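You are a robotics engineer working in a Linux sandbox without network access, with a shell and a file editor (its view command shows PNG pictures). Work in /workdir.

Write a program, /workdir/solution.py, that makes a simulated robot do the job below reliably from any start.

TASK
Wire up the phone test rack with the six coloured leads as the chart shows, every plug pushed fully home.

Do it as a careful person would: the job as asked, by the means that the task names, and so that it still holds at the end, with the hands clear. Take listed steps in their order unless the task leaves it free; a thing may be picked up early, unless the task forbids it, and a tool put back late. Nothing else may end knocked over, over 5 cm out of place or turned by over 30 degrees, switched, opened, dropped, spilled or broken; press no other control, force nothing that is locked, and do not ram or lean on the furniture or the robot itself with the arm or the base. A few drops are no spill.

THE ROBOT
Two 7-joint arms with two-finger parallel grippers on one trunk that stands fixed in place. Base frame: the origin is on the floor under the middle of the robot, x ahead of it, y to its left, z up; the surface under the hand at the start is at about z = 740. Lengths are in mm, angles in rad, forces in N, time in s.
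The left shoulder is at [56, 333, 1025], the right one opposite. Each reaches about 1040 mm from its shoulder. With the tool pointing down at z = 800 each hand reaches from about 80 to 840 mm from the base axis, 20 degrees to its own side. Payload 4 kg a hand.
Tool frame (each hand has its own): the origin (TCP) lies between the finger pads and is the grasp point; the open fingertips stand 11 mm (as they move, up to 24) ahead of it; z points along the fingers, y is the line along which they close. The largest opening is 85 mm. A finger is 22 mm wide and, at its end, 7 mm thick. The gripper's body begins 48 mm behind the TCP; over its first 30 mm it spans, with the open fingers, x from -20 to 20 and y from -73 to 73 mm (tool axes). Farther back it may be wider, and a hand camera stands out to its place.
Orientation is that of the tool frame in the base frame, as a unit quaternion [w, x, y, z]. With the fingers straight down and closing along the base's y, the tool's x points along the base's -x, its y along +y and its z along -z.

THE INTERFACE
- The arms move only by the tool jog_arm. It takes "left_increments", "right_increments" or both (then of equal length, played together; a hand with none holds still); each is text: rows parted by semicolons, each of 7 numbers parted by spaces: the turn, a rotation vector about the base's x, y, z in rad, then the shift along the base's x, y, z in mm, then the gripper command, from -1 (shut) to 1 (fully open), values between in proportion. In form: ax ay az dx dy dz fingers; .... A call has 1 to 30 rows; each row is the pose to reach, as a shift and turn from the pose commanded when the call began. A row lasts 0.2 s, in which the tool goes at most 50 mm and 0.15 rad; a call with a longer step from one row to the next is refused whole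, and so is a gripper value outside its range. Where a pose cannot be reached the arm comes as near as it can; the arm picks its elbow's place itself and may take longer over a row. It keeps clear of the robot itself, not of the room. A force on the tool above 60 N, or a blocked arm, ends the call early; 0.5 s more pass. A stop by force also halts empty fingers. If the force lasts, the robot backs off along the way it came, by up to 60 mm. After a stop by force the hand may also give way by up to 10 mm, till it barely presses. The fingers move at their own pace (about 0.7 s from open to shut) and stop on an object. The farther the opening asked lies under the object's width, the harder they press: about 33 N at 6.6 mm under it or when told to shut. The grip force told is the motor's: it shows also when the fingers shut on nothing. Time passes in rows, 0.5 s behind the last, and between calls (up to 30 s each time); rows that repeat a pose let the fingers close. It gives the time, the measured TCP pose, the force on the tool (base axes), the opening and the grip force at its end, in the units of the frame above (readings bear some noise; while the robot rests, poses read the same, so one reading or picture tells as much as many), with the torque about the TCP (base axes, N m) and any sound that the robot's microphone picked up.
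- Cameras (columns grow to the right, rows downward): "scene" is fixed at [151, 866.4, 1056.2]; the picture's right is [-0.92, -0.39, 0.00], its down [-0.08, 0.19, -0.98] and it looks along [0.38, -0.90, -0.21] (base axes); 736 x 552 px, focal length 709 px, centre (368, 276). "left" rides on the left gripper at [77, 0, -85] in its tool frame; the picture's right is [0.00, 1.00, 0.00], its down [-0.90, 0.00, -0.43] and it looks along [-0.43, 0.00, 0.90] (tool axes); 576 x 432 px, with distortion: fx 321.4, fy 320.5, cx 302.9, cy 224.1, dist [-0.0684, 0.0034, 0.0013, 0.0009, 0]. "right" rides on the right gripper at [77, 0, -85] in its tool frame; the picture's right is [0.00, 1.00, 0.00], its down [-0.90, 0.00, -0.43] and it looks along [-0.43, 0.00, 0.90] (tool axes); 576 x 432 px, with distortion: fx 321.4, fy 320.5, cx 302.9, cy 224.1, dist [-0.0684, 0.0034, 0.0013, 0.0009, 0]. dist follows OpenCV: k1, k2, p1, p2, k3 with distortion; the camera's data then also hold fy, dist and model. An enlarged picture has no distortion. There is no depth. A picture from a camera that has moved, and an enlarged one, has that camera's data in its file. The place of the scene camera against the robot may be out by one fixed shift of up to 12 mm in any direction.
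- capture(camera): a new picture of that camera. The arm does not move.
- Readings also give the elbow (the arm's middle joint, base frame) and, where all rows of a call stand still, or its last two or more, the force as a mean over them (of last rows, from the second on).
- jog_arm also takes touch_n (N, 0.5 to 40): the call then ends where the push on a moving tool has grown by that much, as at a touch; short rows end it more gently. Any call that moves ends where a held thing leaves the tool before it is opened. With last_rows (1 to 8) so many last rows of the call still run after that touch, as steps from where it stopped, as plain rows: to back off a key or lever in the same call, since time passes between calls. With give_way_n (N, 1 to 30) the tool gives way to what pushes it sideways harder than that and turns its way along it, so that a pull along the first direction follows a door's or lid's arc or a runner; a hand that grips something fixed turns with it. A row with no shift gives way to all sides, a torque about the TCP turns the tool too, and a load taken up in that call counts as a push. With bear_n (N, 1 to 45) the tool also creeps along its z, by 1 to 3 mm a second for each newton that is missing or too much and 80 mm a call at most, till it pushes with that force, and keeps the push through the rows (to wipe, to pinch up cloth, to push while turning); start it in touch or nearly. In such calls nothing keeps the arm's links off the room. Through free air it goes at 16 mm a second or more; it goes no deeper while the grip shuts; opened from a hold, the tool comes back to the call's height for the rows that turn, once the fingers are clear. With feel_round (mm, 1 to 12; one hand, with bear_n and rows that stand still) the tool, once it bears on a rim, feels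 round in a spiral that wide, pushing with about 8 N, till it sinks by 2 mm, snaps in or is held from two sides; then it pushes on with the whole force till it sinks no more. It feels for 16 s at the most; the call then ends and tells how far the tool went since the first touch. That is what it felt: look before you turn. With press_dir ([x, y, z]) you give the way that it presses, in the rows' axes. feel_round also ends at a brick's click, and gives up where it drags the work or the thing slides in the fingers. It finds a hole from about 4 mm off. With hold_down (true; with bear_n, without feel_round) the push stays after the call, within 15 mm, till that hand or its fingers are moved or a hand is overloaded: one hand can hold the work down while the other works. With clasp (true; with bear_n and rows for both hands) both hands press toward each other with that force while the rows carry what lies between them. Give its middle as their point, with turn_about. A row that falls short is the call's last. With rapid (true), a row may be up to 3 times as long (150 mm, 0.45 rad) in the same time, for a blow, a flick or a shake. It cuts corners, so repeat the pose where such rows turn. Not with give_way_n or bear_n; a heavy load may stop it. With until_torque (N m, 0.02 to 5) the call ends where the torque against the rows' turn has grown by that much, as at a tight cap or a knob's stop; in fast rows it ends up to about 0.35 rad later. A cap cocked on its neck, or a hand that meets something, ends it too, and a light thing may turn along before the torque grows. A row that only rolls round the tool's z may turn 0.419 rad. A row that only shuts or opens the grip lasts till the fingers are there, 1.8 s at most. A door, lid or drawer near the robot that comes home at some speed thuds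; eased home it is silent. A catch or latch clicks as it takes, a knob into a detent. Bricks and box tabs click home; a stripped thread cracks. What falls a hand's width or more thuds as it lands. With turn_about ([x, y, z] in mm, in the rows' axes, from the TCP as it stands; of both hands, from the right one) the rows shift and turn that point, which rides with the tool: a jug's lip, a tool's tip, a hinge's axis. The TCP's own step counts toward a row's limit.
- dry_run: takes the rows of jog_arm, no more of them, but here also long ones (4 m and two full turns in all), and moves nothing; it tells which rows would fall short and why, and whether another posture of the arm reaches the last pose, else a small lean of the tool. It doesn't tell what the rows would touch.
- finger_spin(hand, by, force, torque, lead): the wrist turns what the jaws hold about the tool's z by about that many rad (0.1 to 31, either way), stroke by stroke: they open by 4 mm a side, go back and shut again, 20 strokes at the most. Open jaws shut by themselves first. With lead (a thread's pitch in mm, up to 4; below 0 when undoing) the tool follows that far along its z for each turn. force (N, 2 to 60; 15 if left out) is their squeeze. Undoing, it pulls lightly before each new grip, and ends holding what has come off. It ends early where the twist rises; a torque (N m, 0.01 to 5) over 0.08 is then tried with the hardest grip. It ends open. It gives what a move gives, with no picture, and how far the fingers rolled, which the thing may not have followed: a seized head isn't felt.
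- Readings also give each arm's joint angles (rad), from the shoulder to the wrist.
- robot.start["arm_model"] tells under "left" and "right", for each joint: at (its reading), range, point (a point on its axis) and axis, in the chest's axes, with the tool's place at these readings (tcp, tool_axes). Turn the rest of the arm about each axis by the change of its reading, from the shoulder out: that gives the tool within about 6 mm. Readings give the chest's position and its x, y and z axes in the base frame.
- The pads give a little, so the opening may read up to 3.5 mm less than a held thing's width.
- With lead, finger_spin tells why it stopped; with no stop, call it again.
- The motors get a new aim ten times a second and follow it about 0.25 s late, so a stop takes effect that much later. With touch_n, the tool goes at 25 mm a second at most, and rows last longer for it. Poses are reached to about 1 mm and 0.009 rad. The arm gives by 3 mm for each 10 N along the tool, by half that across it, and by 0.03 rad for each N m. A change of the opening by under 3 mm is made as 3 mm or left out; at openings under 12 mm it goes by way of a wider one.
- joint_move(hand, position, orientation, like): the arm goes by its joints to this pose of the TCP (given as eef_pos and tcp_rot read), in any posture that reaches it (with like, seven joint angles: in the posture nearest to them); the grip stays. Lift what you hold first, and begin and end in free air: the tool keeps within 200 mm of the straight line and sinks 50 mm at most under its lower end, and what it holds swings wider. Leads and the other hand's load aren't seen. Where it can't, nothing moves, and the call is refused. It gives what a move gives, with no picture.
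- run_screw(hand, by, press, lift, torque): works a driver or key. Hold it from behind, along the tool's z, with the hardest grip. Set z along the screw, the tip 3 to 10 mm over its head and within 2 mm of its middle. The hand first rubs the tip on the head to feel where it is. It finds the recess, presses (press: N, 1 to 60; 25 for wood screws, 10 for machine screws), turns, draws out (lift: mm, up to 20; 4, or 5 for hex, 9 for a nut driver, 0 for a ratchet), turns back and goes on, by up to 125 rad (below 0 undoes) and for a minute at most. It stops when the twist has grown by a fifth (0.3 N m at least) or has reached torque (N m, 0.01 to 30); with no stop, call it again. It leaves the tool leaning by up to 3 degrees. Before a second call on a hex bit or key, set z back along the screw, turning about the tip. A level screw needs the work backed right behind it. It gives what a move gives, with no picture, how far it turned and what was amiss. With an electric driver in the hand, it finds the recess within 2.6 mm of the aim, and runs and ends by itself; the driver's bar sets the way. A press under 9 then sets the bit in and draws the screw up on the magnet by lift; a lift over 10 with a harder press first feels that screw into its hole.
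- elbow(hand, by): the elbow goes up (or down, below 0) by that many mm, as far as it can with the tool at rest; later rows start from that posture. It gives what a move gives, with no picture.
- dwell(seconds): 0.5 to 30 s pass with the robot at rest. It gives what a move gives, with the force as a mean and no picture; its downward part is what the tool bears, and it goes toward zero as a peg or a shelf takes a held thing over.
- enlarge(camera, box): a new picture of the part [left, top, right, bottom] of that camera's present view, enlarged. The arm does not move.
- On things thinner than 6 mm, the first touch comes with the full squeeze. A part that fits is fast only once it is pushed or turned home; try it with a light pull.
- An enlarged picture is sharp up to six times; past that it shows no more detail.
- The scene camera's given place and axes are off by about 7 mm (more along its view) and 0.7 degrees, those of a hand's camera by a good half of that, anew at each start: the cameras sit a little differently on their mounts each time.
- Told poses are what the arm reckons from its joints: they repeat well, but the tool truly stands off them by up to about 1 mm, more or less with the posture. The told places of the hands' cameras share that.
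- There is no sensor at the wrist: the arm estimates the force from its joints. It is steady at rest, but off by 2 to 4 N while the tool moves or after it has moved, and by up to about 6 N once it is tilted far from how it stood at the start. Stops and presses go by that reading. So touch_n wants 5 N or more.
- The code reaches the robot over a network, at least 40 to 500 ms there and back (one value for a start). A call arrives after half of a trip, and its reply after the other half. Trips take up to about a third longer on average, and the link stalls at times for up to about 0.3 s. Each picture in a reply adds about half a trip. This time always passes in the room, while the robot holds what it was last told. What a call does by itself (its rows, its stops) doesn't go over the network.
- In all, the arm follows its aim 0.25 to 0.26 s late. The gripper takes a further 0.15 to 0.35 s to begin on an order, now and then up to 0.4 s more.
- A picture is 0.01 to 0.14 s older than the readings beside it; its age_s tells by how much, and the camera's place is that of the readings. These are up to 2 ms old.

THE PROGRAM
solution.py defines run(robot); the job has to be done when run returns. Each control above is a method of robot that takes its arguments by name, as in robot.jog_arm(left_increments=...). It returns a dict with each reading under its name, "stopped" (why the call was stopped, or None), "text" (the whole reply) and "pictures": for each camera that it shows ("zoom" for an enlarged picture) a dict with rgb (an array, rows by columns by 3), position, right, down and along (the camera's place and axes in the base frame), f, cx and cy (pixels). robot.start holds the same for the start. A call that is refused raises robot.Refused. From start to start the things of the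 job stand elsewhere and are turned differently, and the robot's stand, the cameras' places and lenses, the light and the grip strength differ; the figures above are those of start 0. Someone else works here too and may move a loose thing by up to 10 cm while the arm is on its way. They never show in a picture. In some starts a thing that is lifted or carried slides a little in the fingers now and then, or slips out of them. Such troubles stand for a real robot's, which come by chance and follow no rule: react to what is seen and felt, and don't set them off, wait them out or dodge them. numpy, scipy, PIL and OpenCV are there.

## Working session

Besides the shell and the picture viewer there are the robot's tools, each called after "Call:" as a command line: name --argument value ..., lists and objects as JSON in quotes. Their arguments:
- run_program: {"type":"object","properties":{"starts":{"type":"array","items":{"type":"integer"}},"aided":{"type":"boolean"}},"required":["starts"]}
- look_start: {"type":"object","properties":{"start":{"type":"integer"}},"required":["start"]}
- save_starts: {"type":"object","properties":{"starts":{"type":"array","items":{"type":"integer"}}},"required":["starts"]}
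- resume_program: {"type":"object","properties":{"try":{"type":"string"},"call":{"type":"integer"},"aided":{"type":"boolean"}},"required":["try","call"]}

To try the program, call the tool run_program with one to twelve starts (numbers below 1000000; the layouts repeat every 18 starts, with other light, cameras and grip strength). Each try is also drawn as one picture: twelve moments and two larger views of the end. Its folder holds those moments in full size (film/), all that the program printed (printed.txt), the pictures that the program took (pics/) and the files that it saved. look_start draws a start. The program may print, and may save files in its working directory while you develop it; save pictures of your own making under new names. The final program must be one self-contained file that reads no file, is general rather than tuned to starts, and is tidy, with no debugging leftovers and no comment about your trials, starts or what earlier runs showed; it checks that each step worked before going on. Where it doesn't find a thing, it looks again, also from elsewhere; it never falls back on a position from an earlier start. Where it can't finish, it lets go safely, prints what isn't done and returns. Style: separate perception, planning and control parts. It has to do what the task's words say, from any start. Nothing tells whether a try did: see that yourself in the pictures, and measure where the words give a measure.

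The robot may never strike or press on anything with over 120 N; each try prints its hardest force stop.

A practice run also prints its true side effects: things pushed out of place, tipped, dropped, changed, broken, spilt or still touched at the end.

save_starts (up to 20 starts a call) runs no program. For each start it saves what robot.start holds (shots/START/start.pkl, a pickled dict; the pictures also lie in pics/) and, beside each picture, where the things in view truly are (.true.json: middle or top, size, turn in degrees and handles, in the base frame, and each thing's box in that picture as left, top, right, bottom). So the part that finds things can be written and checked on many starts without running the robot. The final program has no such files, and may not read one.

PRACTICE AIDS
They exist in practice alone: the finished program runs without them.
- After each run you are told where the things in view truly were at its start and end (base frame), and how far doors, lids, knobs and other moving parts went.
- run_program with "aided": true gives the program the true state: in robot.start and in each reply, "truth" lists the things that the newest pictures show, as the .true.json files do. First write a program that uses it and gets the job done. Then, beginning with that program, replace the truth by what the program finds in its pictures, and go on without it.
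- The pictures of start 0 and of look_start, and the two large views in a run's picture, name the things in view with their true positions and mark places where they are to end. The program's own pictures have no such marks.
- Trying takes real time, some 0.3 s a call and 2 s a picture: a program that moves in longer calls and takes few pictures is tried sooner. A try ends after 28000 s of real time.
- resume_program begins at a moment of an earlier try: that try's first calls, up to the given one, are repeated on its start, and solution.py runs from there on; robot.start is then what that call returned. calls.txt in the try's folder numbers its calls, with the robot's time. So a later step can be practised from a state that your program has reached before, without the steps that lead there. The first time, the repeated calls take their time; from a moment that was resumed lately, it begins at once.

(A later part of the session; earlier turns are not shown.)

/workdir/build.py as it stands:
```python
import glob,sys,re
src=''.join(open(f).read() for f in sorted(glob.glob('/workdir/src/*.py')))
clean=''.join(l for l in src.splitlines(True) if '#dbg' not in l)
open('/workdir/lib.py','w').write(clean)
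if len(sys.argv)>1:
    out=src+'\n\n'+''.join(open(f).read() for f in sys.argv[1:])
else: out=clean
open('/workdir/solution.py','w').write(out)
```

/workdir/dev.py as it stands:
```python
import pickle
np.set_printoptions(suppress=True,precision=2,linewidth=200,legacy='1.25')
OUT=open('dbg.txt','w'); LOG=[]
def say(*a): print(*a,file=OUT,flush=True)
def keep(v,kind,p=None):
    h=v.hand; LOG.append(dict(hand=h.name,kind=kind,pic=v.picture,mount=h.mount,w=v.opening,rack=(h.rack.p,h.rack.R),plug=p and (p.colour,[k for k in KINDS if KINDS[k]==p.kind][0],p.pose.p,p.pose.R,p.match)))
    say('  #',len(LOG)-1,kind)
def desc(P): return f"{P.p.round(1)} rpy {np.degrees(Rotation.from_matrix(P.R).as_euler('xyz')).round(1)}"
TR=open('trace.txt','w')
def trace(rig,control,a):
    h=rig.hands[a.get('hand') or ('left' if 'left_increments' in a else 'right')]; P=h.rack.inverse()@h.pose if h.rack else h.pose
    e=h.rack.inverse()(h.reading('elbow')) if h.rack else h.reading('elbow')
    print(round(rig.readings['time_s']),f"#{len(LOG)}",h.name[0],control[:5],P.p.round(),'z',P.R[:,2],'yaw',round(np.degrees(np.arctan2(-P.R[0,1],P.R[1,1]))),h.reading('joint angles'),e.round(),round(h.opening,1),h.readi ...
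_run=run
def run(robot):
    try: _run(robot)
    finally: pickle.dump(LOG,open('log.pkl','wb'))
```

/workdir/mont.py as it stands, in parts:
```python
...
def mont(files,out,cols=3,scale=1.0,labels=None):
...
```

Call:
run_program --starts '[1008,2017,3026,4035,5044,6053,7062,8071,9080,10089,11098,12107]'

```text
start 1008: the program ran to its end; ended at 528 s after 365 calls; force stops 0; side effects: none; picture: runs/026_start1008/film.png
truly, at the start (base frame, mm): black lead middle [426.0, 354.0, 742.0]; black barrel plug middle [527.0, 396.0, 745.0], turned -81.0 degrees; black barrel plug middle [535.0, 345.0, 745.0], turned -81.0 degrees; blue lead middle [410.0, 207.0, 742.0]; blue slim plug middle [504.0, 259.0, 744.0], turned -75.0 degrees; blue wide plug middle [519.0, 209.0, 744.0], turned -75.0 degrees; red lead middle [368.0, 119.0, 742.0]; red slim plug middle [470.0, 154.0, 744.0], turned -86.0 degrees; red wide plug middle [475.0, 102.0, 744.0], turned -86.0 degrees; white lead middle [379.0, 4.0, 742.0]; white wide plug middle [472.0, 60.0, 744.0], turned -71.0 degrees; white slim plug middle [487.0, 10.0, 744.0], turned -75.0 degrees; yellow lead middle [388.0, -67.0, 742.0]; yellow wide plug middle [493.0, -38.0, 744.0], turned -87.0 degrees; yellow slim plug middle [493.0, -90.0, 744.0], turned -89.0 degrees; green lead middle [362.0, -200.0, 742.0]
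truly, at the end (base frame, mm): black lead middle [482.0, 304.0, 767.0]; black barrel plug middle [562.0, 432.0, 785.0], turned -89.0 degrees; black barrel plug middle [562.0, 176.0, 785.0], turned -90.0 degrees; blue lead middle [473.0, 235.0, 763.0]; blue slim plug middle [561.0, 342.0, 785.0], turned -90.0 degrees; blue wide plug middle [562.0, 130.0, 785.0], turned -90.0 degrees; red lead middle [466.0, 165.0, 763.0]; red slim plug middle [561.0, 252.0, 785.0], turned -90.0 degrees; red wide plug middle [562.0, 85.0, 785.0], turned -90.0 degrees; white lead middle [459.0, 8.0, 764.0]; white wide plug middle [562.0, 40.0, 785.0], turned -90.0 degrees; white slim plug middle [561.0, -21.0, 784.0], turned -90.0 degrees; yellow lead middle [459.0, -99.0, 764.0]; yellow wide plug middle [562.0, -67.0, 785.0], turned -90.0 degrees; yellow slim plug middle [561.0, -130.0, 785.0], turned -90.0 degrees; green lead middle [459.0, -218.0, 764.0]
All twelve plugs are home.

start 2017: the program ran to its end; ended at 639 s after 364 calls; force stops 0; side effects: none; picture: runs/026_start2017/film.png
truly, at the start (base frame, mm): black lead middle [363.0, 264.0, 742.0]; black barrel plug middle [467.0, 230.0, 745.0], turned -122.0 degrees; black barrel plug middle [440.0, 186.0, 745.0], turned -122.0 degrees; blue lead middle [451.0, 138.0, 742.0]; blue slim plug middle [556.0, 114.0, 744.0], turned -117.0 degrees; blue wide plug middle [533.0, 67.0, 744.0], turned -117.0 degrees; red lead middle [452.0, -3.0, 742.0]; red slim plug middle [560.0, 2.0, 744.0], turned -101.0 degrees; red wide plug middle [551.0, -49.0, 744.0], turned -101.0 degrees; white lead middle [459.0, -127.0, 742.0]; white wide plug middle [568.0, -124.0, 744.0], turned -102.0 degrees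; white slim plug middle [556.0, -175.0, 744.0], turned -102.0 degrees; yellow lead middle [399.0, -276.0, 742.0]; yellow wide plug middle [500.0, -238.0, 744.0], turned -83.0 degrees; yellow slim plug middle [505.0, -289.0, 744.0], turned -83.0 degrees; green lead middle [468.0, -327.0, 742.0]
truly, at the end (base frame, mm): black lead middle [532.0, 153.0, 767.0]; black barrel plug middle [612.0, 282.0, 784.0], turned -91.0 degrees; black barrel plug middle [612.0, 26.0, 785.0], turned -90.0 degrees; blue lead middle [523.0, 87.0, 763.0]; blue slim plug middle [611.0, 192.0, 785.0], turned -90.0 degrees; blue wide plug middle [612.0, -20.0, 785.0], turned -90.0 degrees; red lead middle [515.0, 19.0, 763.0]; red slim plug middle [611.0, 102.0, 785.0], turned -90.0 degrees; red wide plug middle [612.0, -65.0, 785.0], turned -90.0 degrees; white lead middle [509.0, -142.0, 764.0]; white wide plug middle [612.0, -110.0, 785.0], turned -90.0 degrees; white slim plug middle [611.0, -171.0, 785.0], turned -90.0 degrees; yellow lead middle [509.0, -249.0, 764.0]; yellow wide plug middle [612.0, -217.0, 785.0], turned -90.0 degrees; yellow slim plug middle [611.0, -280.0, 785.0], turned -90.0 degrees; green lead middle [513.0, -389.0, 764.0]
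All twelve plugs are home.

start 3026: the program ran to its end; ended at 608 s after 389 calls; force stops 0; side effects: none; picture: runs/026_start3026/film.png
truly, at the start (base frame, mm): black lead middle [290.0, 273.0, 742.0]; black barrel plug middle [382.0, 331.0, 745.0], turned -71.0 degrees; black barrel plug middle [399.0, 282.0, 745.0], turned -71.0 degrees; blue lead middle [336.0, 200.0, 742.0]; blue slim plug middle [439.0, 229.0, 744.0], turned -89.0 degrees; blue wide plug middle [442.0, 177.0, 744.0], turned -89.0 degrees; red lead middle [325.0, 66.0, 742.0]; red slim plug middle [432.0, 75.0, 744.0], turned -99.0 degrees; red wide plug middle [425.0, 23.0, 744.0], turned -99.0 degrees; white lead middle [282.0, -47.0, 742.0]; white wide plug middle [390.0, -28.0, 744.0], turned -83.0 degrees; white slim plug middle [383.0, -67.0, 744.0], turned -87.0 degrees; yellow lead middle [300.0, -122.0, 742.0]; yellow wide plug middle [407.0, -132.0, 744.0], turned -110.0 degrees; yellow slim plug middle [390.0, -181.0, 744.0], turned -109.0 degrees; green lead middle [274.0, -207.0, 742.0]
truly, at the end (base frame, mm): black lead middle [382.0, 196.0, 769.0]; black barrel plug middle [462.0, 332.0, 785.0], turned -89.0 degrees; black barrel plug middle [462.0, 76.0, 785.0], turned -90.0 degrees; blue lead middle [378.0, 147.0, 765.0]; blue slim plug middle [461.0, 242.0, 784.0], turned -90.0 degrees; blue wide plug middle [462.0, 30.0, 785.0], turned -90.0 degrees; red lead middle [366.0, 65.0, 762.0]; red slim plug middle [461.0, 152.0, 785.0], turned -90.0 degrees; red wide plug middle [462.0, -15.0, 785.0], turned -90.0 degrees; white lead middle [359.0, -92.0, 765.0]; white wide plug middle [462.0, -60.0, 785.0], turned -90.0 degrees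; white slim plug middle [461.0, -121.0, 785.0], turned -90.0 degrees; yellow lead middle [359.0, -200.0, 764.0]; yellow wide plug middle [462.0, -167.0, 785.0], turned -90.0 degrees; yellow slim plug middle [461.0, -230.0, 785.0], turned -90.0 degrees; green lead middle [359.0, -320.0, 764.0]
All twelve plugs are home.

start 4035: the program ran to its end; ended at 594 s after 391 calls; force stops 0; side effects: none; picture: runs/026_start4035/film.png
truly, at the start (base frame, mm): black lead middle [319.0, 201.0, 742.0]; black barrel plug middle [426.0, 222.0, 745.0], turned -93.0 degrees; black barrel plug middle [424.0, 170.0, 745.0], turned -93.0 degrees; blue lead middle [260.0, 85.0, 743.0]; blue slim plug middle [358.0, 134.0, 744.0], turned -71.0 degrees; blue wide plug middle [365.0, 86.0, 745.0], turned -76.0 degrees; red lead middle [314.0, 34.0, 742.0]; red slim plug middle [422.0, 42.0, 744.0], turned -95.0 degrees; red wide plug middle [413.0, -8.0, 744.0], turned -100.0 degrees; white lead middle [334.0, -135.0, 742.0]; white wide plug middle [438.0, -105.0, 744.0], turned -88.0 degrees; white slim plug middle [439.0, -157.0, 744.0], turned -88.0 degrees; yellow lead middle [255.0, -215.0, 742.0]; yellow wide plug middle [356.0, -175.0, 744.0], turned -82.0 degrees; yellow slim plug middle [362.0, -227.0, 744.0], turned -82.0 degrees; green lead middle [258.0, -353.0, 742.0]
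truly, at the end (base frame, mm): black lead middle [382.0, 154.0, 767.0]; black barrel plug middle [462.0, 282.0, 785.0], turned -89.0 degrees; black barrel plug middle [462.0, 26.0, 785.0], turned -90.0 degrees; blue lead middle [330.0, 9.0, 753.0]; blue slim plug middle [362.0, 132.0, 744.0], turned -40.0 degrees; blue wide plug middle [462.0, -20.0, 785.0], turned -90.0 degrees; red lead middle [366.0, 18.0, 763.0]; red slim plug middle [461.0, 102.0, 785.0], turned -90.0 degrees; red wide plug middle [462.0, -65.0, 785.0], turned -90.0 degrees; white lead middle [359.0, -139.0, 765.0]; white wide plug middle [462.0, -110.0, 785.0], turned -90.0 degrees; white slim plug middle [461.0, -171.0, 785.0], turned -90.0 degrees; yellow lead middle [359.0, -250.0, 764.0]; yellow wide plug middle [462.0, -217.0, 785.0], turned -90.0 degrees; yellow slim plug middle [461.0, -280.0, 785.0], turned -90.0 degrees; green lead middle [359.0, -367.0, 764.0]
Not done: blue lead in blue phone

start 5044: the program ran to its end; ended at 690 s after 458 calls; force stops 0; side effects: none; picture: runs/026_start5044/film.png
truly, at the start (base frame, mm): black lead middle [418.0, 217.0, 742.0]; black barrel plug middle [522.0, 249.0, 745.0], turned -86.0 degrees; black barrel plug middle [526.0, 197.0, 745.0], turned -86.0 degrees; blue lead middle [372.0, 154.0, 742.0]; blue slim plug middle [480.0, 161.0, 744.0], turned -101.0 degrees; blue wide plug middle [471.0, 109.0, 744.0], turned -101.0 degrees; red lead middle [401.0, -73.0, 742.0]; red slim plug middle [488.0, -15.0, 744.0], turned -65.0 degrees; red wide plug middle [510.0, -55.0, 744.0], turned -69.0 degrees; white lead middle [438.0, -168.0, 742.0]; white wide plug middle [538.0, -129.0, 744.0], turned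 -80.0 degrees; white slim plug middle [547.0, -179.0, 744.0], turned -84.0 degrees; yellow lead middle [439.0, -289.0, 742.0]; yellow wide plug middle [541.0, -251.0, 744.0], turned -83.0 degrees; yellow slim plug middle [546.0, -303.0, 744.0], turned -83.0 degrees; green lead middle [375.0, -429.0, 742.0]
truly, at the end (base frame, mm): black lead middle [481.0, 149.0, 770.0]; black barrel plug middle [562.0, 282.0, 785.0], turned -89.0 degrees; black barrel plug middle [562.0, 26.0, 785.0], turned -90.0 degrees; blue lead middle [474.0, 107.0, 762.0]; blue slim plug middle [561.0, 192.0, 785.0], turned -90.0 degrees; blue wide plug middle [548.0, -20.0, 748.0], turned 147.0 degrees; red lead middle [467.0, 11.0, 764.0]; red slim plug middle [561.0, 102.0, 785.0], turned -90.0 degrees; red wide plug middle [562.0, -65.0, 785.0], turned -90.0 degrees; white lead middle [459.0, -139.0, 764.0]; white wide plug middle [562.0, -110.0, 785.0], turned -90.0 degrees; white slim plug middle [561.0, -171.0, 785.0], turned -90.0 degrees; yellow lead middle [459.0, -247.0, 764.0]; yellow wide plug middle [562.0, -217.0, 785.0], turned -90.0 degrees; yellow slim plug middle [561.0, -280.0, 785.0], turned -90.0 degrees; green lead middle [459.0, -370.0, 764.0]
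Not done: blue lead in hub 1

start 6053: the program ran to its end; ended at 583 s after 391 calls; force stops 0; side effects: none; picture: runs/026_start6053/film.png
truly, at the start (base frame, mm): black lead middle [416.0, 88.0, 742.0]; black barrel plug middle [495.0, 163.0, 745.0], turned -60.0 degrees; black barrel plug middle [521.0, 118.0, 745.0], turned -60.0 degrees; blue lead middle [472.0, -21.0, 744.0]; blue slim plug middle [552.0, 50.0, 744.0], turned -64.0 degrees; blue wide plug middle [578.0, 5.0, 745.0], turned -62.0 degrees; red lead middle [482.0, -26.0, 743.0]; red slim plug middle [586.0, -54.0, 744.0], turned -119.0 degrees; red wide plug middle [562.0, -100.0, 744.0], turned -118.0 degrees; white lead middle [446.0, -158.0, 742.0]; white wide plug middle [554.0, -149.0, 744.0], turned -99.0 degrees; white slim plug middle [545.0, -200.0, 744.0], turned -99.0 degrees; yellow lead middle [471.0, -237.0, 742.0]; yellow wide plug middle [579.0, -253.0, 744.0], turned -112.0 degrees; yellow slim plug middle [558.0, -301.0, 744.0], turned -112.0 degrees; green lead middle [383.0, -398.0, 742.0]
truly, at the end (base frame, mm): black lead middle [532.0, 105.0, 768.0]; black barrel plug middle [612.0, 232.0, 785.0], turned -89.0 degrees; black barrel plug middle [612.0, -24.0, 785.0], turned -90.0 degrees; blue lead middle [525.0, 30.0, 764.0]; blue slim plug middle [611.0, 142.0, 785.0], turned -90.0 degrees; blue wide plug middle [612.0, -70.0, 785.0], turned -90.0 degrees; red lead middle [532.0, -42.0, 771.0]; red slim plug middle [611.0, 52.0, 785.0], turned -90.0 degrees; red wide plug middle [612.0, -115.0, 785.0], turned -90.0 degrees; white lead middle [509.0, -192.0, 764.0]; white wide plug middle [612.0, -160.0, 785.0], turned -90.0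 degrees; white slim plug middle [611.0, -221.0, 785.0], turned -90.0 degrees; yellow lead middle [509.0, -300.0, 764.0]; yellow wide plug middle [612.0, -267.0, 785.0], turned -90.0 degrees; yellow slim plug middle [611.0, -330.0, 785.0], turned -90.0 degrees; green lead middle [509.0, -419.0, 764.0]
All twelve plugs are home.

start 7062: the program ran to its end; ended at 598 s after 401 calls; force stops 0; side effects: none; picture: runs/026_start7062/film.png
truly, at the start (base frame, mm): black lead middle [428.0, 329.0, 742.0]; black barrel plug middle [534.0, 355.0, 745.0], turned -90.0 degrees; black barrel plug middle [535.0, 303.0, 745.0], turned -90.0 degrees; blue lead middle [380.0, 180.0, 742.0]; blue slim plug middle [486.0, 196.0, 744.0], turned -95.0 degrees; blue wide plug middle [483.0, 144.0, 744.0], turned -95.0 degrees; red lead middle [387.0, 70.0, 742.0]; red slim plug middle [492.0, 45.0, 744.0], turned -117.0 degrees; red wide plug middle [469.0, -2.0, 744.0], turned -117.0 degrees; white lead middle [408.0, -71.0, 742.0]; white wide plug middle [517.0, -70.0, 744.0], turned -104.0 degrees; white slim plug middle [504.0, -120.0, 744.0], turned -104.0 degrees; yellow lead middle [344.0, -184.0, 742.0]; yellow wide plug middle [443.0, -139.0, 744.0], turned -79.0 degrees; yellow slim plug middle [452.0, -191.0, 744.0], turned -79.0 degrees; green lead middle [415.0, -341.0, 742.0]
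truly, at the end (base frame, mm): black lead middle [482.0, 195.0, 770.0]; black barrel plug middle [561.0, 332.0, 785.0], turned -89.0 degrees; black barrel plug middle [562.0, 76.0, 785.0], turned -90.0 degrees; blue lead middle [478.0, 146.0, 766.0]; blue slim plug middle [561.0, 242.0, 785.0], turned -90.0 degrees; blue wide plug middle [562.0, 30.0, 785.0], turned -90.0 degrees; red lead middle [466.0, 67.0, 763.0]; red slim plug middle [561.0, 152.0, 785.0], turned -90.0 degrees; red wide plug middle [562.0, -15.0, 785.0], turned -90.0 degrees; white lead middle [459.0, -92.0, 764.0]; white wide plug middle [562.0, -60.0, 785.0], turned -90.0 degrees; white slim plug middle [561.0, -121.0, 785.0], turned -90.0 degrees; yellow lead middle [459.0, -200.0, 764.0]; yellow wide plug middle [562.0, -167.0, 785.0], turned -90.0 degrees; yellow slim plug middle [561.0, -230.0, 785.0], turned -90.0 degrees; green lead middle [459.0, -316.0, 764.0]
All twelve plugs are home.

start 8071: the program ran to its end; ended at 978 s after 695 calls; force stops 0; side effects: none; picture: runs/026_start8071/film.png
truly, at the start (base frame, mm): black lead middle [377.0, 314.0, 742.0]; black barrel plug middle [466.0, 378.0, 745.0], turned -68.0 degrees; black barrel plug middle [485.0, 330.0, 745.0], turned -68.0 degrees; blue lead middle [402.0, 224.0, 742.0]; blue slim plug middle [506.0, 200.0, 744.0], turned -117.0 degrees; blue wide plug middle [484.0, 153.0, 744.0], turned -117.0 degrees; red lead middle [365.0, 93.0, 742.0]; red slim plug middle [473.0, 94.0, 744.0], turned -103.0 degrees; red wide plug middle [462.0, 43.0, 744.0], turned -103.0 degrees; white lead middle [432.0, -8.0, 742.0]; white wide plug middle [529.0, 41.0, 744.0], turned -77.0 degrees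; white slim plug middle [540.0, -10.0, 744.0], turned -77.0 degrees; yellow lead middle [336.0, -127.0, 742.0]; yellow wide plug middle [435.0, -81.0, 744.0], turned -79.0 degrees; yellow slim plug middle [444.0, -133.0, 744.0], turned -79.0 degrees; green lead middle [350.0, -325.0, 742.0]
truly, at the end (base frame, mm): black lead middle [481.0, 253.0, 771.0]; black barrel plug middle [562.0, 382.0, 786.0], turned -89.0 degrees; black barrel plug middle [562.0, 126.0, 785.0], turned -90.0 degrees; blue lead middle [454.0, 237.0, 752.0]; blue slim plug middle [561.0, 292.0, 785.0], turned -90.0 degrees; blue wide plug middle [532.0, 129.0, 744.0], turned -132.0 degrees; red lead middle [465.0, 118.0, 763.0]; red slim plug middle [561.0, 202.0, 785.0], turned -89.0 degrees; red wide plug middle [562.0, 35.0, 785.0], turned -90.0 degrees; white lead middle [459.0, -42.0, 764.0]; white wide plug middle [562.0, -10.0, 785.0], turned -90.0 degrees; white slim plug middle [561.0, -71.0, 784.0], turned -90.0 degrees; yellow lead middle [459.0, -150.0, 764.0]; yellow wide plug middle [562.0, -117.0, 785.0], turned -90.0 degrees; yellow slim plug middle [561.0, -180.0, 785.0], turned -90.0 degrees; green lead middle [459.0, -269.0, 764.0]
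Not done: blue lead in hub 1

start 9080: the program ran to its end; ended at 706 s after 397 calls; force stops 0; side effects: none; picture: runs/026_start9080/film.png
truly, at the start (base frame, mm): black lead middle [363.0, 267.0, 742.0]; black barrel plug middle [461.0, 314.0, 745.0], turned -78.0 degrees; black barrel plug middle [472.0, 263.0, 745.0], turned -78.0 degrees; blue lead middle [311.0, 115.0, 742.0]; blue slim plug middle [412.0, 152.0, 744.0], turned -84.0 degrees; blue wide plug middle [418.0, 100.0, 744.0], turned -84.0 degrees; red lead middle [427.0, 125.0, 744.0]; red slim plug middle [531.0, 147.0, 744.0], turned -93.0 degrees; red wide plug middle [530.0, 95.0, 744.0], turned -93.0 degrees; white lead middle [403.0, -58.0, 743.0]; white wide plug middle [504.0, -20.0, 744.0], turned -75.0 degrees; white slim plug middle [509.0, -57.0, 744.0], turned -78.0 degrees; yellow lead middle [415.0, -110.0, 742.0]; yellow wide plug middle [525.0, -123.0, 744.0], turned -106.0 degrees; yellow slim plug middle [503.0, -166.0, 744.0], turned -106.0 degrees; green lead middle [402.0, -336.0, 742.0]
truly, at the end (base frame, mm): black lead middle [483.0, 255.0, 763.0]; black barrel plug middle [562.0, 382.0, 785.0], turned -89.0 degrees; black barrel plug middle [562.0, 126.0, 785.0], turned -90.0 degrees; blue lead middle [477.0, 173.0, 766.0]; blue slim plug middle [561.0, 292.0, 785.0], turned -89.0 degrees; blue wide plug middle [562.0, 80.0, 785.0], turned -90.0 degrees; red lead middle [470.0, 137.0, 764.0]; red slim plug middle [561.0, 202.0, 784.0], turned -90.0 degrees; red wide plug middle [561.0, 36.0, 785.0], turned -94.0 degrees; white lead middle [459.0, -42.0, 764.0]; white wide plug middle [562.0, -10.0, 785.0], turned -90.0 degrees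; white slim plug middle [561.0, -71.0, 784.0], turned -90.0 degrees; yellow lead middle [459.0, -149.0, 764.0]; yellow wide plug middle [562.0, -117.0, 785.0], turned -90.0 degrees; yellow slim plug middle [561.0, -180.0, 785.0], turned -90.0 degrees; green lead middle [459.0, -267.0, 764.0]
All twelve plugs are home.

start 10089: the program ran to its end; ended at 549 s after 361 calls; force stops 0; side effects: none; picture: runs/026_start10089/film.png
truly, at the start (base frame, mm): black lead middle [331.0, 181.0, 739.0]; black barrel plug middle [437.0, 219.0, 745.0], turned -74.0 degrees; black barrel plug middle [433.0, 179.0, 745.0], turned -77.0 degrees; blue lead middle [439.0, 90.0, 742.0]; blue slim plug middle [550.0, 103.0, 744.0], turned -92.0 degrees; blue wide plug middle [537.0, 53.0, 744.0], turned -99.0 degrees; red lead middle [464.0, -12.0, 743.0]; red slim plug middle [569.0, 15.0, 744.0], turned -82.0 degrees; red wide plug middle [568.0, -29.0, 744.0], turned -87.0 degrees; white lead middle [454.0, -66.0, 743.0]; white wide plug middle [561.0, -81.0, 744.0], turned -108.0 degrees; white slim plug middle [543.0, -129.0, 744.0], turned -111.0 degrees; yellow lead middle [380.0, -272.0, 742.0]; yellow wide plug middle [467.0, -207.0, 744.0], turned -68.0 degrees; yellow slim plug middle [486.0, -256.0, 744.0], turned -68.0 degrees; green lead middle [465.0, -351.0, 742.0]
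truly, at the end (base frame, mm): black lead middle [532.0, 152.0, 769.0]; black barrel plug middle [612.0, 282.0, 785.0], turned -90.0 degrees; black barrel plug middle [612.0, 26.0, 785.0], turned -90.0 degrees; blue lead middle [523.0, 87.0, 763.0]; blue slim plug middle [611.0, 192.0, 785.0], turned -90.0 degrees; blue wide plug middle [612.0, -20.0, 785.0], turned -90.0 degrees; red lead middle [517.0, 8.0, 764.0]; red slim plug middle [611.0, 102.0, 785.0], turned -90.0 degrees; red wide plug middle [612.0, -65.0, 785.0], turned -89.0 degrees; white lead middle [519.0, -106.0, 767.0]; white wide plug middle [612.0, -110.0, 785.0], turned -91.0 degrees; white slim plug middle [611.0, -171.0, 785.0], turned -90.0 degrees; yellow lead middle [509.0, -251.0, 764.0]; yellow wide plug middle [612.0, -217.0, 785.0], turned -90.0 degrees; yellow slim plug middle [611.0, -280.0, 785.0], turned -90.0 degrees; green lead middle [509.0, -369.0, 764.0]
All twelve plugs are home.

start 11098: the program ran to its end; ended at 592 s after 374 calls; force stops 0; side effects: none; picture: runs/026_start11098/film.png
truly, at the start (base frame, mm): black lead middle [408.0, 228.0, 742.0]; black barrel plug middle [517.0, 238.0, 745.0], turned -99.0 degrees; black barrel plug middle [509.0, 187.0, 745.0], turned -99.0 degrees; blue lead middle [324.0, 52.0, 742.0]; blue slim plug middle [422.0, 96.0, 744.0], turned -79.0 degrees; blue wide plug middle [433.0, 45.0, 744.0], turned -80.0 degrees; red lead middle [429.0, 48.0, 743.0]; red slim plug middle [524.0, 101.0, 744.0], turned -75.0 degrees; red wide plug middle [538.0, 51.0, 744.0], turned -75.0 degrees; white lead middle [410.0, -81.0, 742.0]; white wide plug middle [491.0, -8.0, 744.0], turned -62.0 degrees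; white slim plug middle [515.0, -55.0, 744.0], turned -62.0 degrees; yellow lead middle [312.0, -174.0, 742.0]; yellow wide plug middle [421.0, -185.0, 744.0], turned -110.0 degrees; yellow slim plug middle [402.0, -234.0, 744.0], turned -110.0 degrees; green lead middle [397.0, -351.0, 742.0]
truly, at the end (base frame, mm): black lead middle [482.0, 153.0, 768.0]; black barrel plug middle [562.0, 282.0, 785.0], turned -90.0 degrees; black barrel plug middle [562.0, 26.0, 785.0], turned -91.0 degrees; blue lead middle [473.0, 84.0, 763.0]; blue slim plug middle [561.0, 192.0, 785.0], turned -90.0 degrees; blue wide plug middle [562.0, -20.0, 785.0], turned -90.0 degrees; red lead middle [465.0, 19.0, 763.0]; red slim plug middle [561.0, 102.0, 785.0], turned -90.0 degrees; red wide plug middle [562.0, -65.0, 785.0], turned -90.0 degrees; white lead middle [459.0, -142.0, 765.0]; white wide plug middle [562.0, -110.0, 785.0], turned -90.0 degrees; white slim plug middle [561.0, -171.0, 785.0], turned -90.0 degrees; yellow lead middle [459.0, -250.0, 764.0]; yellow wide plug middle [562.0, -217.0, 785.0], turned -90.0 degrees; yellow slim plug middle [561.0, -280.0, 785.0], turned -90.0 degrees; green lead middle [459.0, -369.0, 764.0]
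All twelve plugs are home.

start 12107: the program ran to its end; ended at 643 s after 385 calls; force stops 0; side effects: none; picture: runs/026_start12107/film.png
truly, at the start (base frame, mm): black lead middle [315.0, 205.0, 742.0]; black barrel plug middle [423.0, 218.0, 745.0], turned -97.0 degrees; black barrel plug middle [417.0, 167.0, 745.0], turned -97.0 degrees; blue lead middle [411.0, 156.0, 743.0]; blue slim plug middle [519.0, 151.0, 744.0], turned -107.0 degrees; blue wide plug middle [505.0, 101.0, 744.0], turned -107.0 degrees; red lead middle [439.0, 40.0, 744.0]; red slim plug middle [547.0, 60.0, 744.0], turned -93.0 degrees; red wide plug middle [541.0, 9.0, 744.0], turned -92.0 degrees; white lead middle [367.0, -9.0, 743.0]; white wide plug middle [467.0, -48.0, 744.0], turned -123.0 degrees; white slim plug middle [438.0, -91.0, 744.0], turned -126.0 degrees; yellow lead middle [357.0, -195.0, 742.0]; yellow wide plug middle [466.0, -188.0, 744.0], turned -100.0 degrees; yellow slim plug middle [455.0, -239.0, 744.0], turned -100.0 degrees; green lead middle [425.0, -372.0, 742.0]
truly, at the end (base frame, mm): black lead middle [483.0, 204.0, 765.0]; black barrel plug middle [562.0, 332.0, 785.0], turned -89.0 degrees; black barrel plug middle [562.0, 76.0, 785.0], turned -90.0 degrees; blue lead middle [473.0, 139.0, 763.0]; blue slim plug middle [561.0, 242.0, 785.0], turned -90.0 degrees; blue wide plug middle [562.0, 30.0, 785.0], turned -90.0 degrees; red lead middle [466.0, 64.0, 763.0]; red slim plug middle [561.0, 152.0, 785.0], turned -90.0 degrees; red wide plug middle [562.0, -15.0, 785.0], turned -90.0 degrees; white lead middle [472.0, -52.0, 766.0]; white wide plug middle [562.0, -60.0, 785.0], turned -90.0 degrees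; white slim plug middle [561.0, -120.0, 785.0], turned -92.0 degrees; yellow lead middle [459.0, -200.0, 764.0]; yellow wide plug middle [562.0, -167.0, 785.0], turned -90.0 degrees; yellow slim plug middle [561.0, -230.0, 785.0], turned -90.0 degrees; green lead middle [459.0, -319.0, 764.0]
All twelve plugs are home.
```

```bash
cd /workdir && for s in 4035 5044 8071; do ls runs/026_start$s/pics | wc -l; ls runs/026_start$s/pics | tail -6; done; cat mont.py; python - <<'EOF'
import glob,cv2
from mont import mont
for s in (4035,5044,8071):
    fs=sorted(glob.glob(f'runs/026_start{s}/pics/*zoom*.png')); print(s,len(fs))
EOF
```

```text
142
429_zoom.json
429_zoom.png
431_zoom.json
431_zoom.png
433_zoom.json
433_zoom.png
168
497_zoom.json
497_zoom.png
500_zoom.json
500_zoom.png
503_zoom.json
503_zoom.png
470
742_zoom.json
742_zoom.png
744_zoom.json
744_zoom.png
746_zoom.json
746_zoom.png
import sys,cv2,numpy as np
def mont(files,out,cols=3,scale=1.0,labels=None):
    ims=[cv2.imread(f) if isinstance(f,str) else f for f in files]
    H=max(i.shape[0] for i in ims); W=max(i.shape[1] for i in ims)
    rows=(len(ims)+cols-1)//cols
    M=np.zeros((rows*H,cols*W,3),np.uint8)
    for k,i in enumerate(ims):
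        i=i.copy()
        lab=labels[k] if labels else (files[k].split('/')[-1][:-4] if isinstance(files[k],str) else str(k))
        cv2.putText(i,lab,(5,15),0,0.5,(255,0,255),1)
        M[k//cols*H:k//cols*H+i.shape[0],k%cols*W:k%cols*W+i.shape[1]]=i
    if scale!=1: M=cv2.resize(M,None,fx=scale,fy=scale,interpolation=cv2.INTER_AREA)
    cv2.imwrite(out,M)
if __name__=='__main__':
    mont(sys.argv[3:],sys.argv[1],int(sys.argv[2]))
4035 68
5044 81
8071 232
```

View /workdir/runs/026_start4035/film.png

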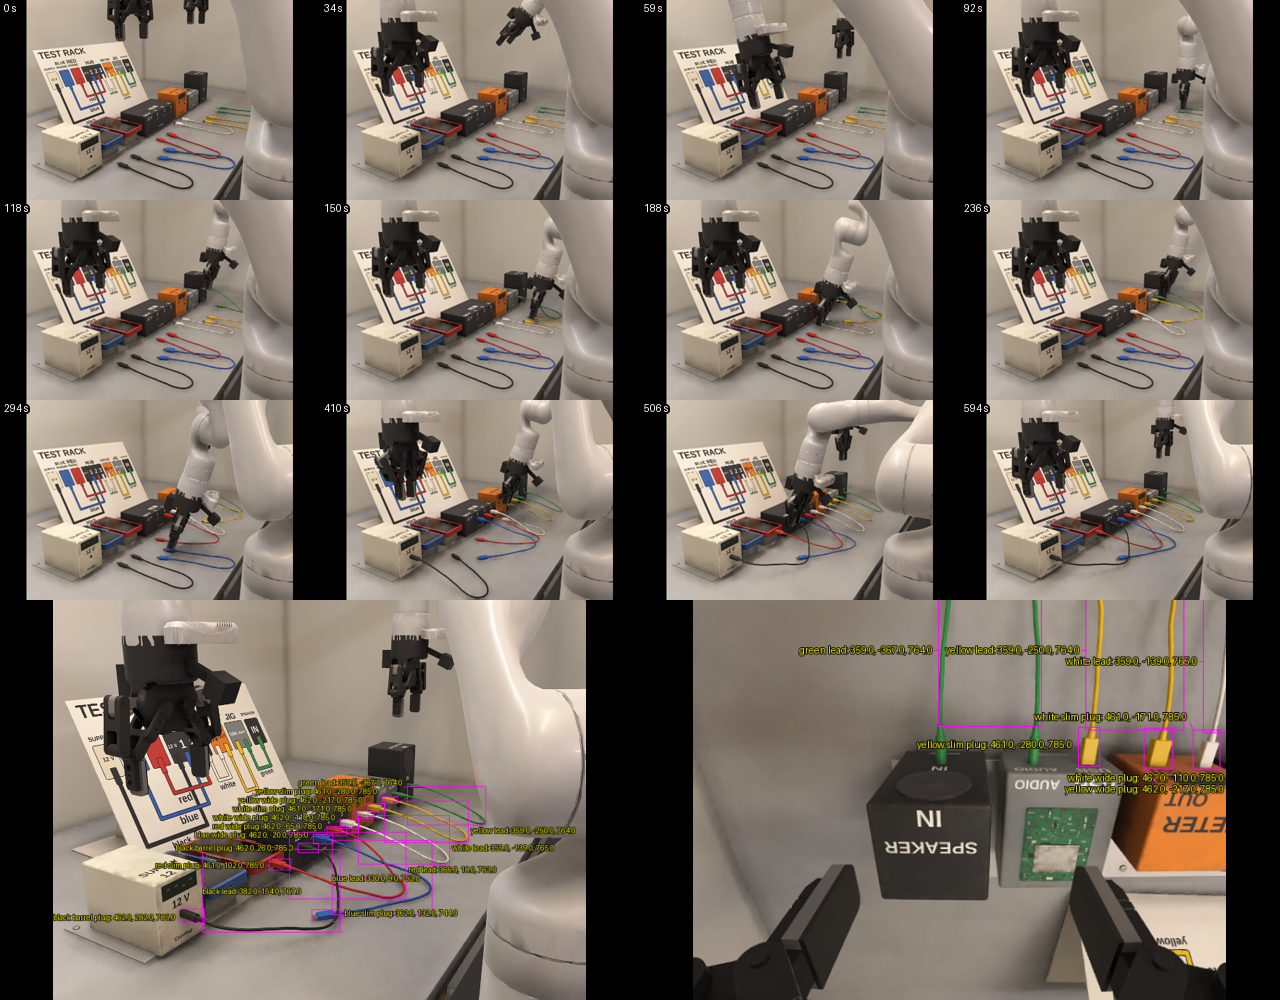

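```bash
cd /workdir && python - <<'EOF'
import glob,cv2
from mont import mont
fs=sorted(glob.glob('runs/026_start4035/pics/*zoom*.png'))
mont(fs[34:58],'v/a.png',6,0.45)
EOF
cat runs/026_start4035/pics/429_zoom.json
```

```text
{"position": [450.7, -141.4, 1021.1], "right": [-0.0018, 1.0, 0.0041], "down": [0.9807, 0.001, 0.1959], "along": [0.1959, 0.0044, -0.9807], "f": 743.5, "cx": 300.3, "cy": 370.4, "age_s": 0.025}
```

View /workdir/v/a.png

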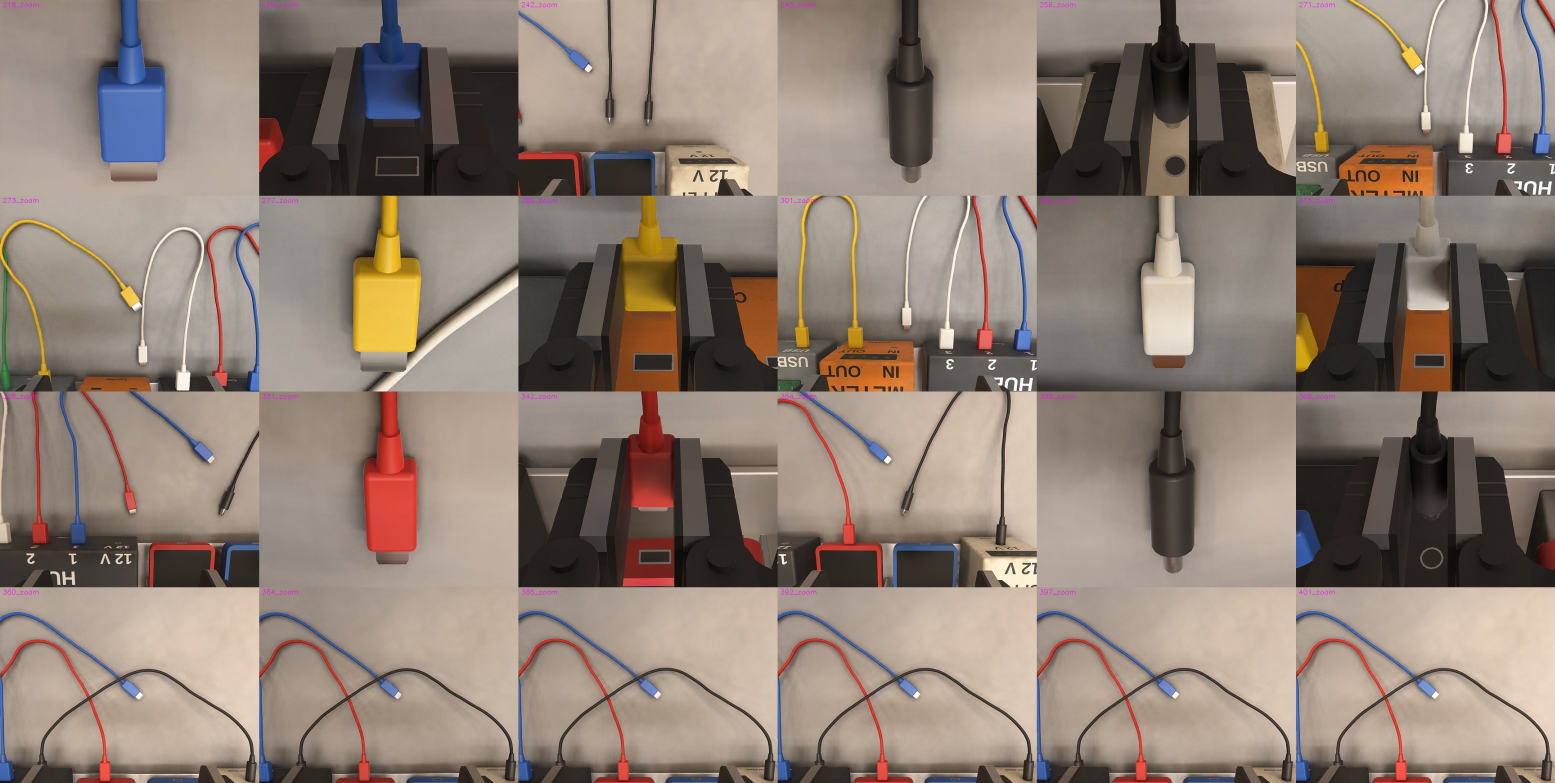

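```bash
cd /workdir && python - <<'EOF'
import glob,cv2
from mont import mont
fs=sorted(glob.glob('runs/026_start5044/pics/*zoom*.png'))
mont(fs[36:66],'v/a.png',6,0.45)
fs=sorted(glob.glob('runs/026_start8071/pics/*zoom*.png'))
mont(fs[36:60]+fs[-6:],'v/b.png',6,0.45)
EOF
```

```text
(no output)
```

View /workdir/v/a.png

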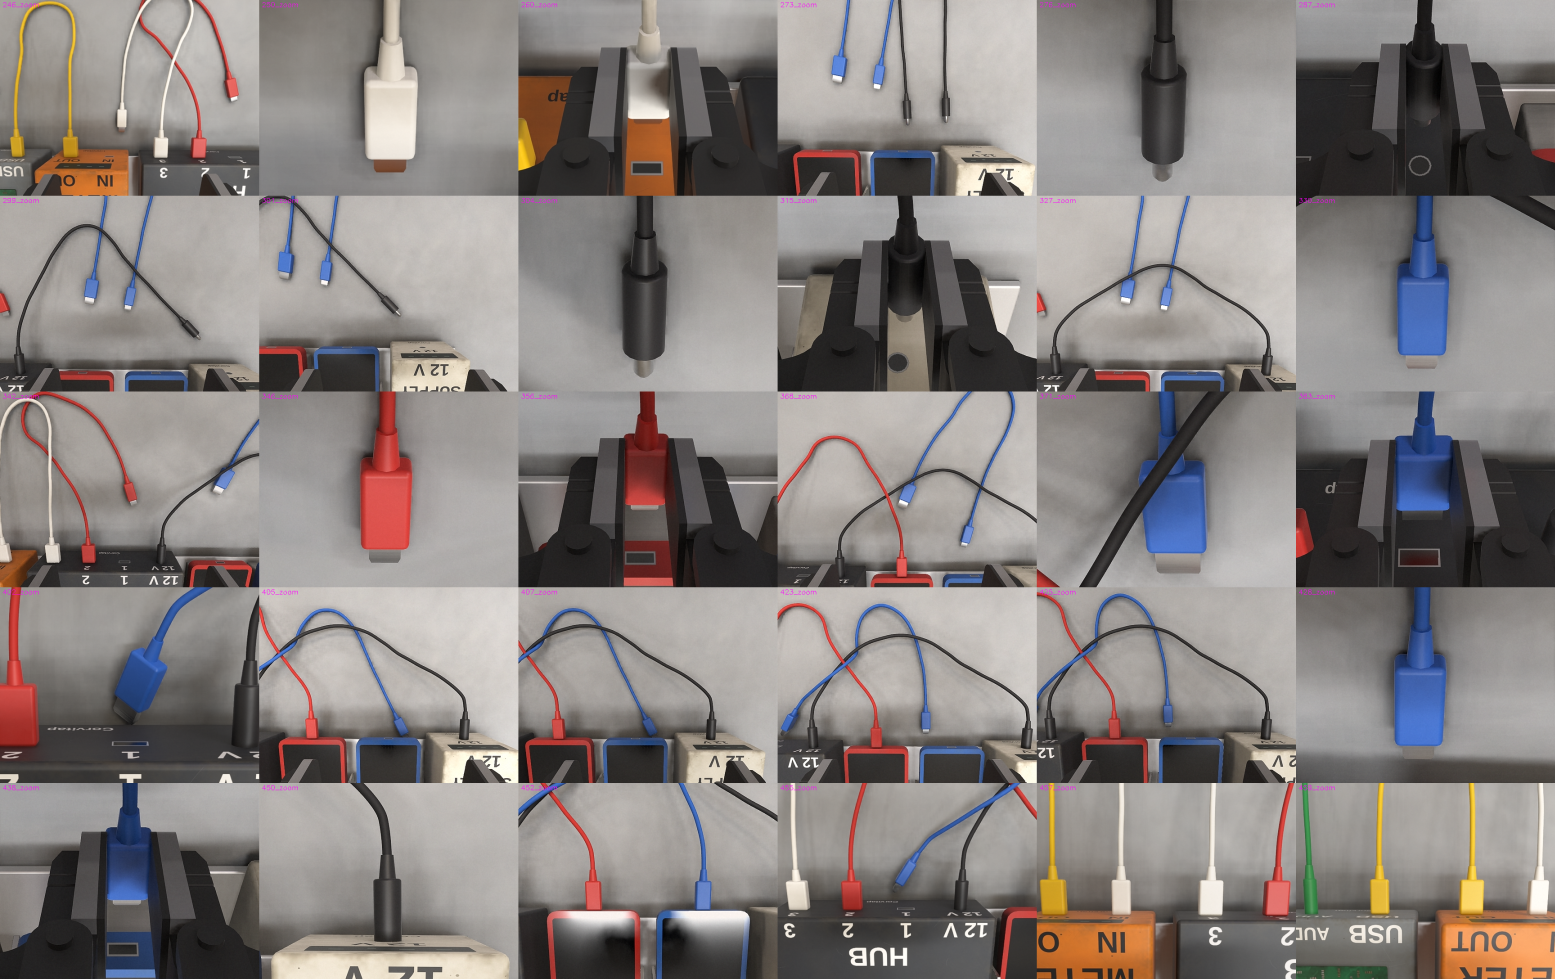

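View /workdir/v/b.png

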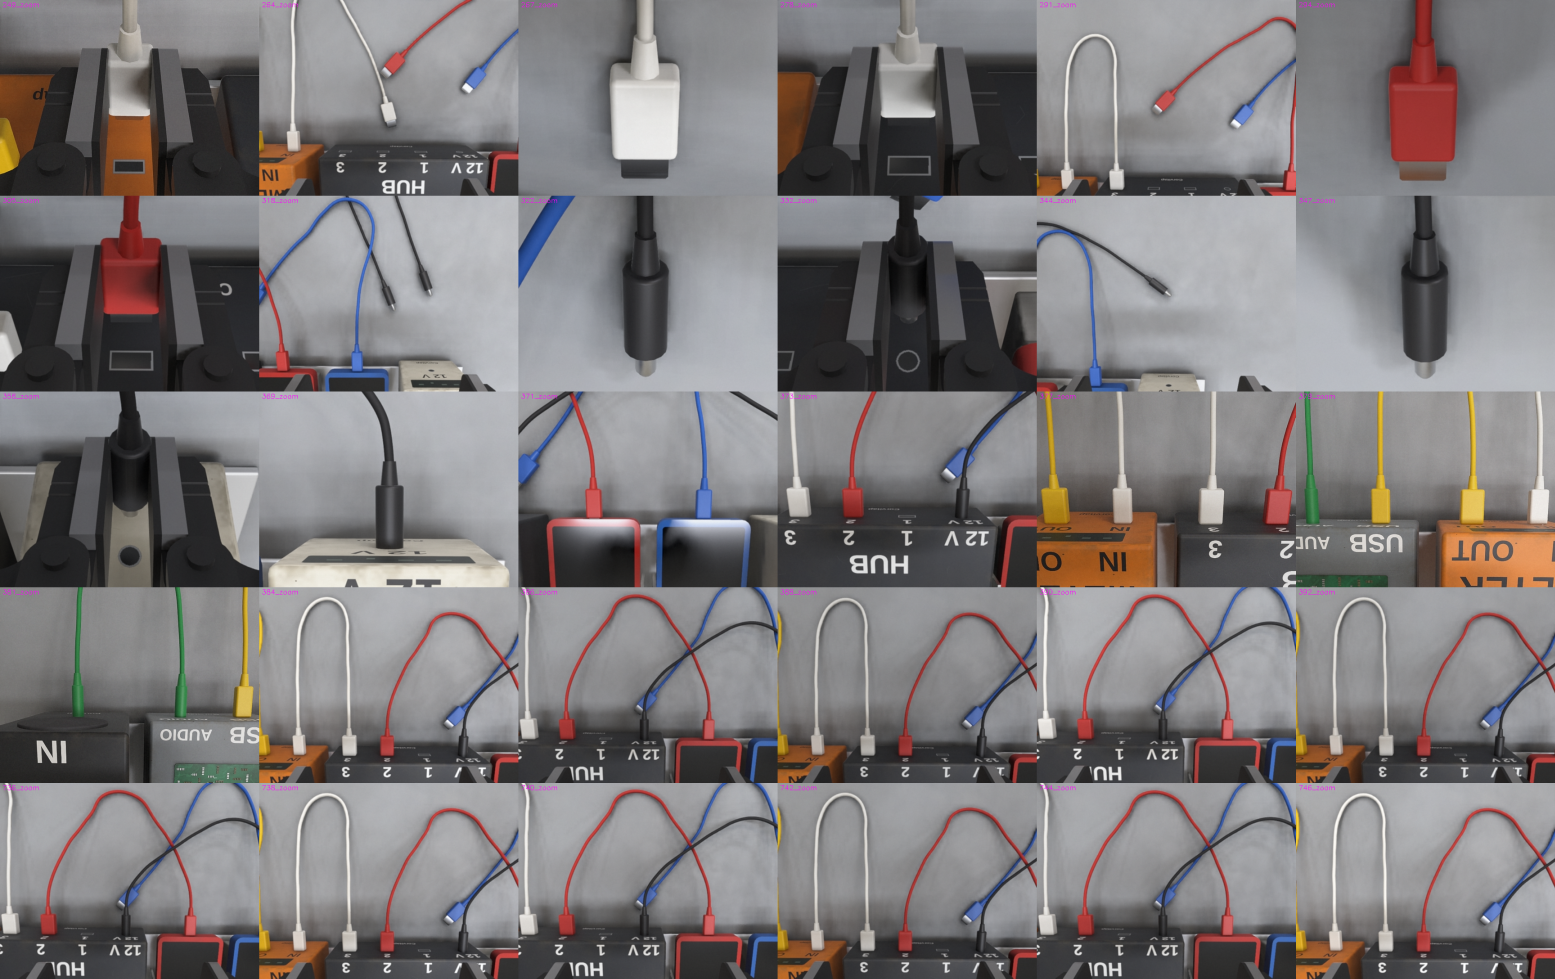

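```bash
cd /workdir && python build.py dev.py && cat brief.py
```

```text
import sys,re
for d in sys.argv[1:]:
    print('==',d); line=''; last=None
    for l in open(f'runs/{d}/dbg.txt'):
        l=l.rstrip()
        if re.match(r'^(black|blue|red|white|yellow|green) ',l):
            print(line); line=re.sub(r'\s+',' ',l.replace('rpy','').replace('False','').replace('True','CROWD'))
        elif 'Approach' in l:
            m=re.search(r'lean=(\S+), turned=(\w+), offset=array\(\[(.*)\]\), direct=(\w+)',l); o=[int(float(x)) for x in m[3].split(',')][:2]
            line+=f" |{'' if m[1]=='0.3' else ' lean'+m[1]}{' T' if m[2]=='True' else ''}{' off'+str(o) if any(o) else ''}{'' if m[4]=='True' else ' INDIRECT'}"
        elif l.strip()=='None': line+=' |NOAPPROACH'
        elif l.startswith('  #'): last=l.split()[1]; line+=(f' s{last}' if 'survey' in l else '')
        elif l.startswith(' near'): line+=f' n{last}:'+l.split()[1]
        elif l.startswith(' take'): line+=' t'+l.split()[1]+'/'+re.search(r'\[(.*?)\]',l)[1].split()[2]
        elif l.startswith(' held'): line+=' h'+l.split()[1]+(' NOSOCK' if 'None' in l else '')
        elif l.startswith('  touch'): line+=' e'+l.split()[-1]
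        elif l.startswith('  push'):
            w=l.split()
            if w[1]=='3': line+=f" {'SNAP' if w[2]=='True' else 'nosnap'}@{f}({w[3]})"
            elif w[1]=='14': line+=' FEEL'
            f=w[1]
        elif l.startswith('  !') and 'snap None' not in l: line+=' !'+re.sub(r'stopped in row \d+ \(\w+ hand\):','',l[4:])[:50]
        elif l.startswith(' aside'): line+=' ASIDE'+re.sub(r'\s+',' ',l[6:])
        elif l.startswith(' seated'):
            m=re.match(r' seated (.*) (\S+) \[\s*(\S+)',l.split('rpy')[0]); line+=f' [{last} {m[1]} {m[2]} {m[3]}]' if float(m[2])<0.7 or abs(float(m[3]))>0.8 else ' .'
        elif 'calibrated' in l: line+=' '+' '.join(l.split()[:4])
        elif l.startswith(' *'): line+=re.sub(r'\s+',' ',l)
    print(line)
```

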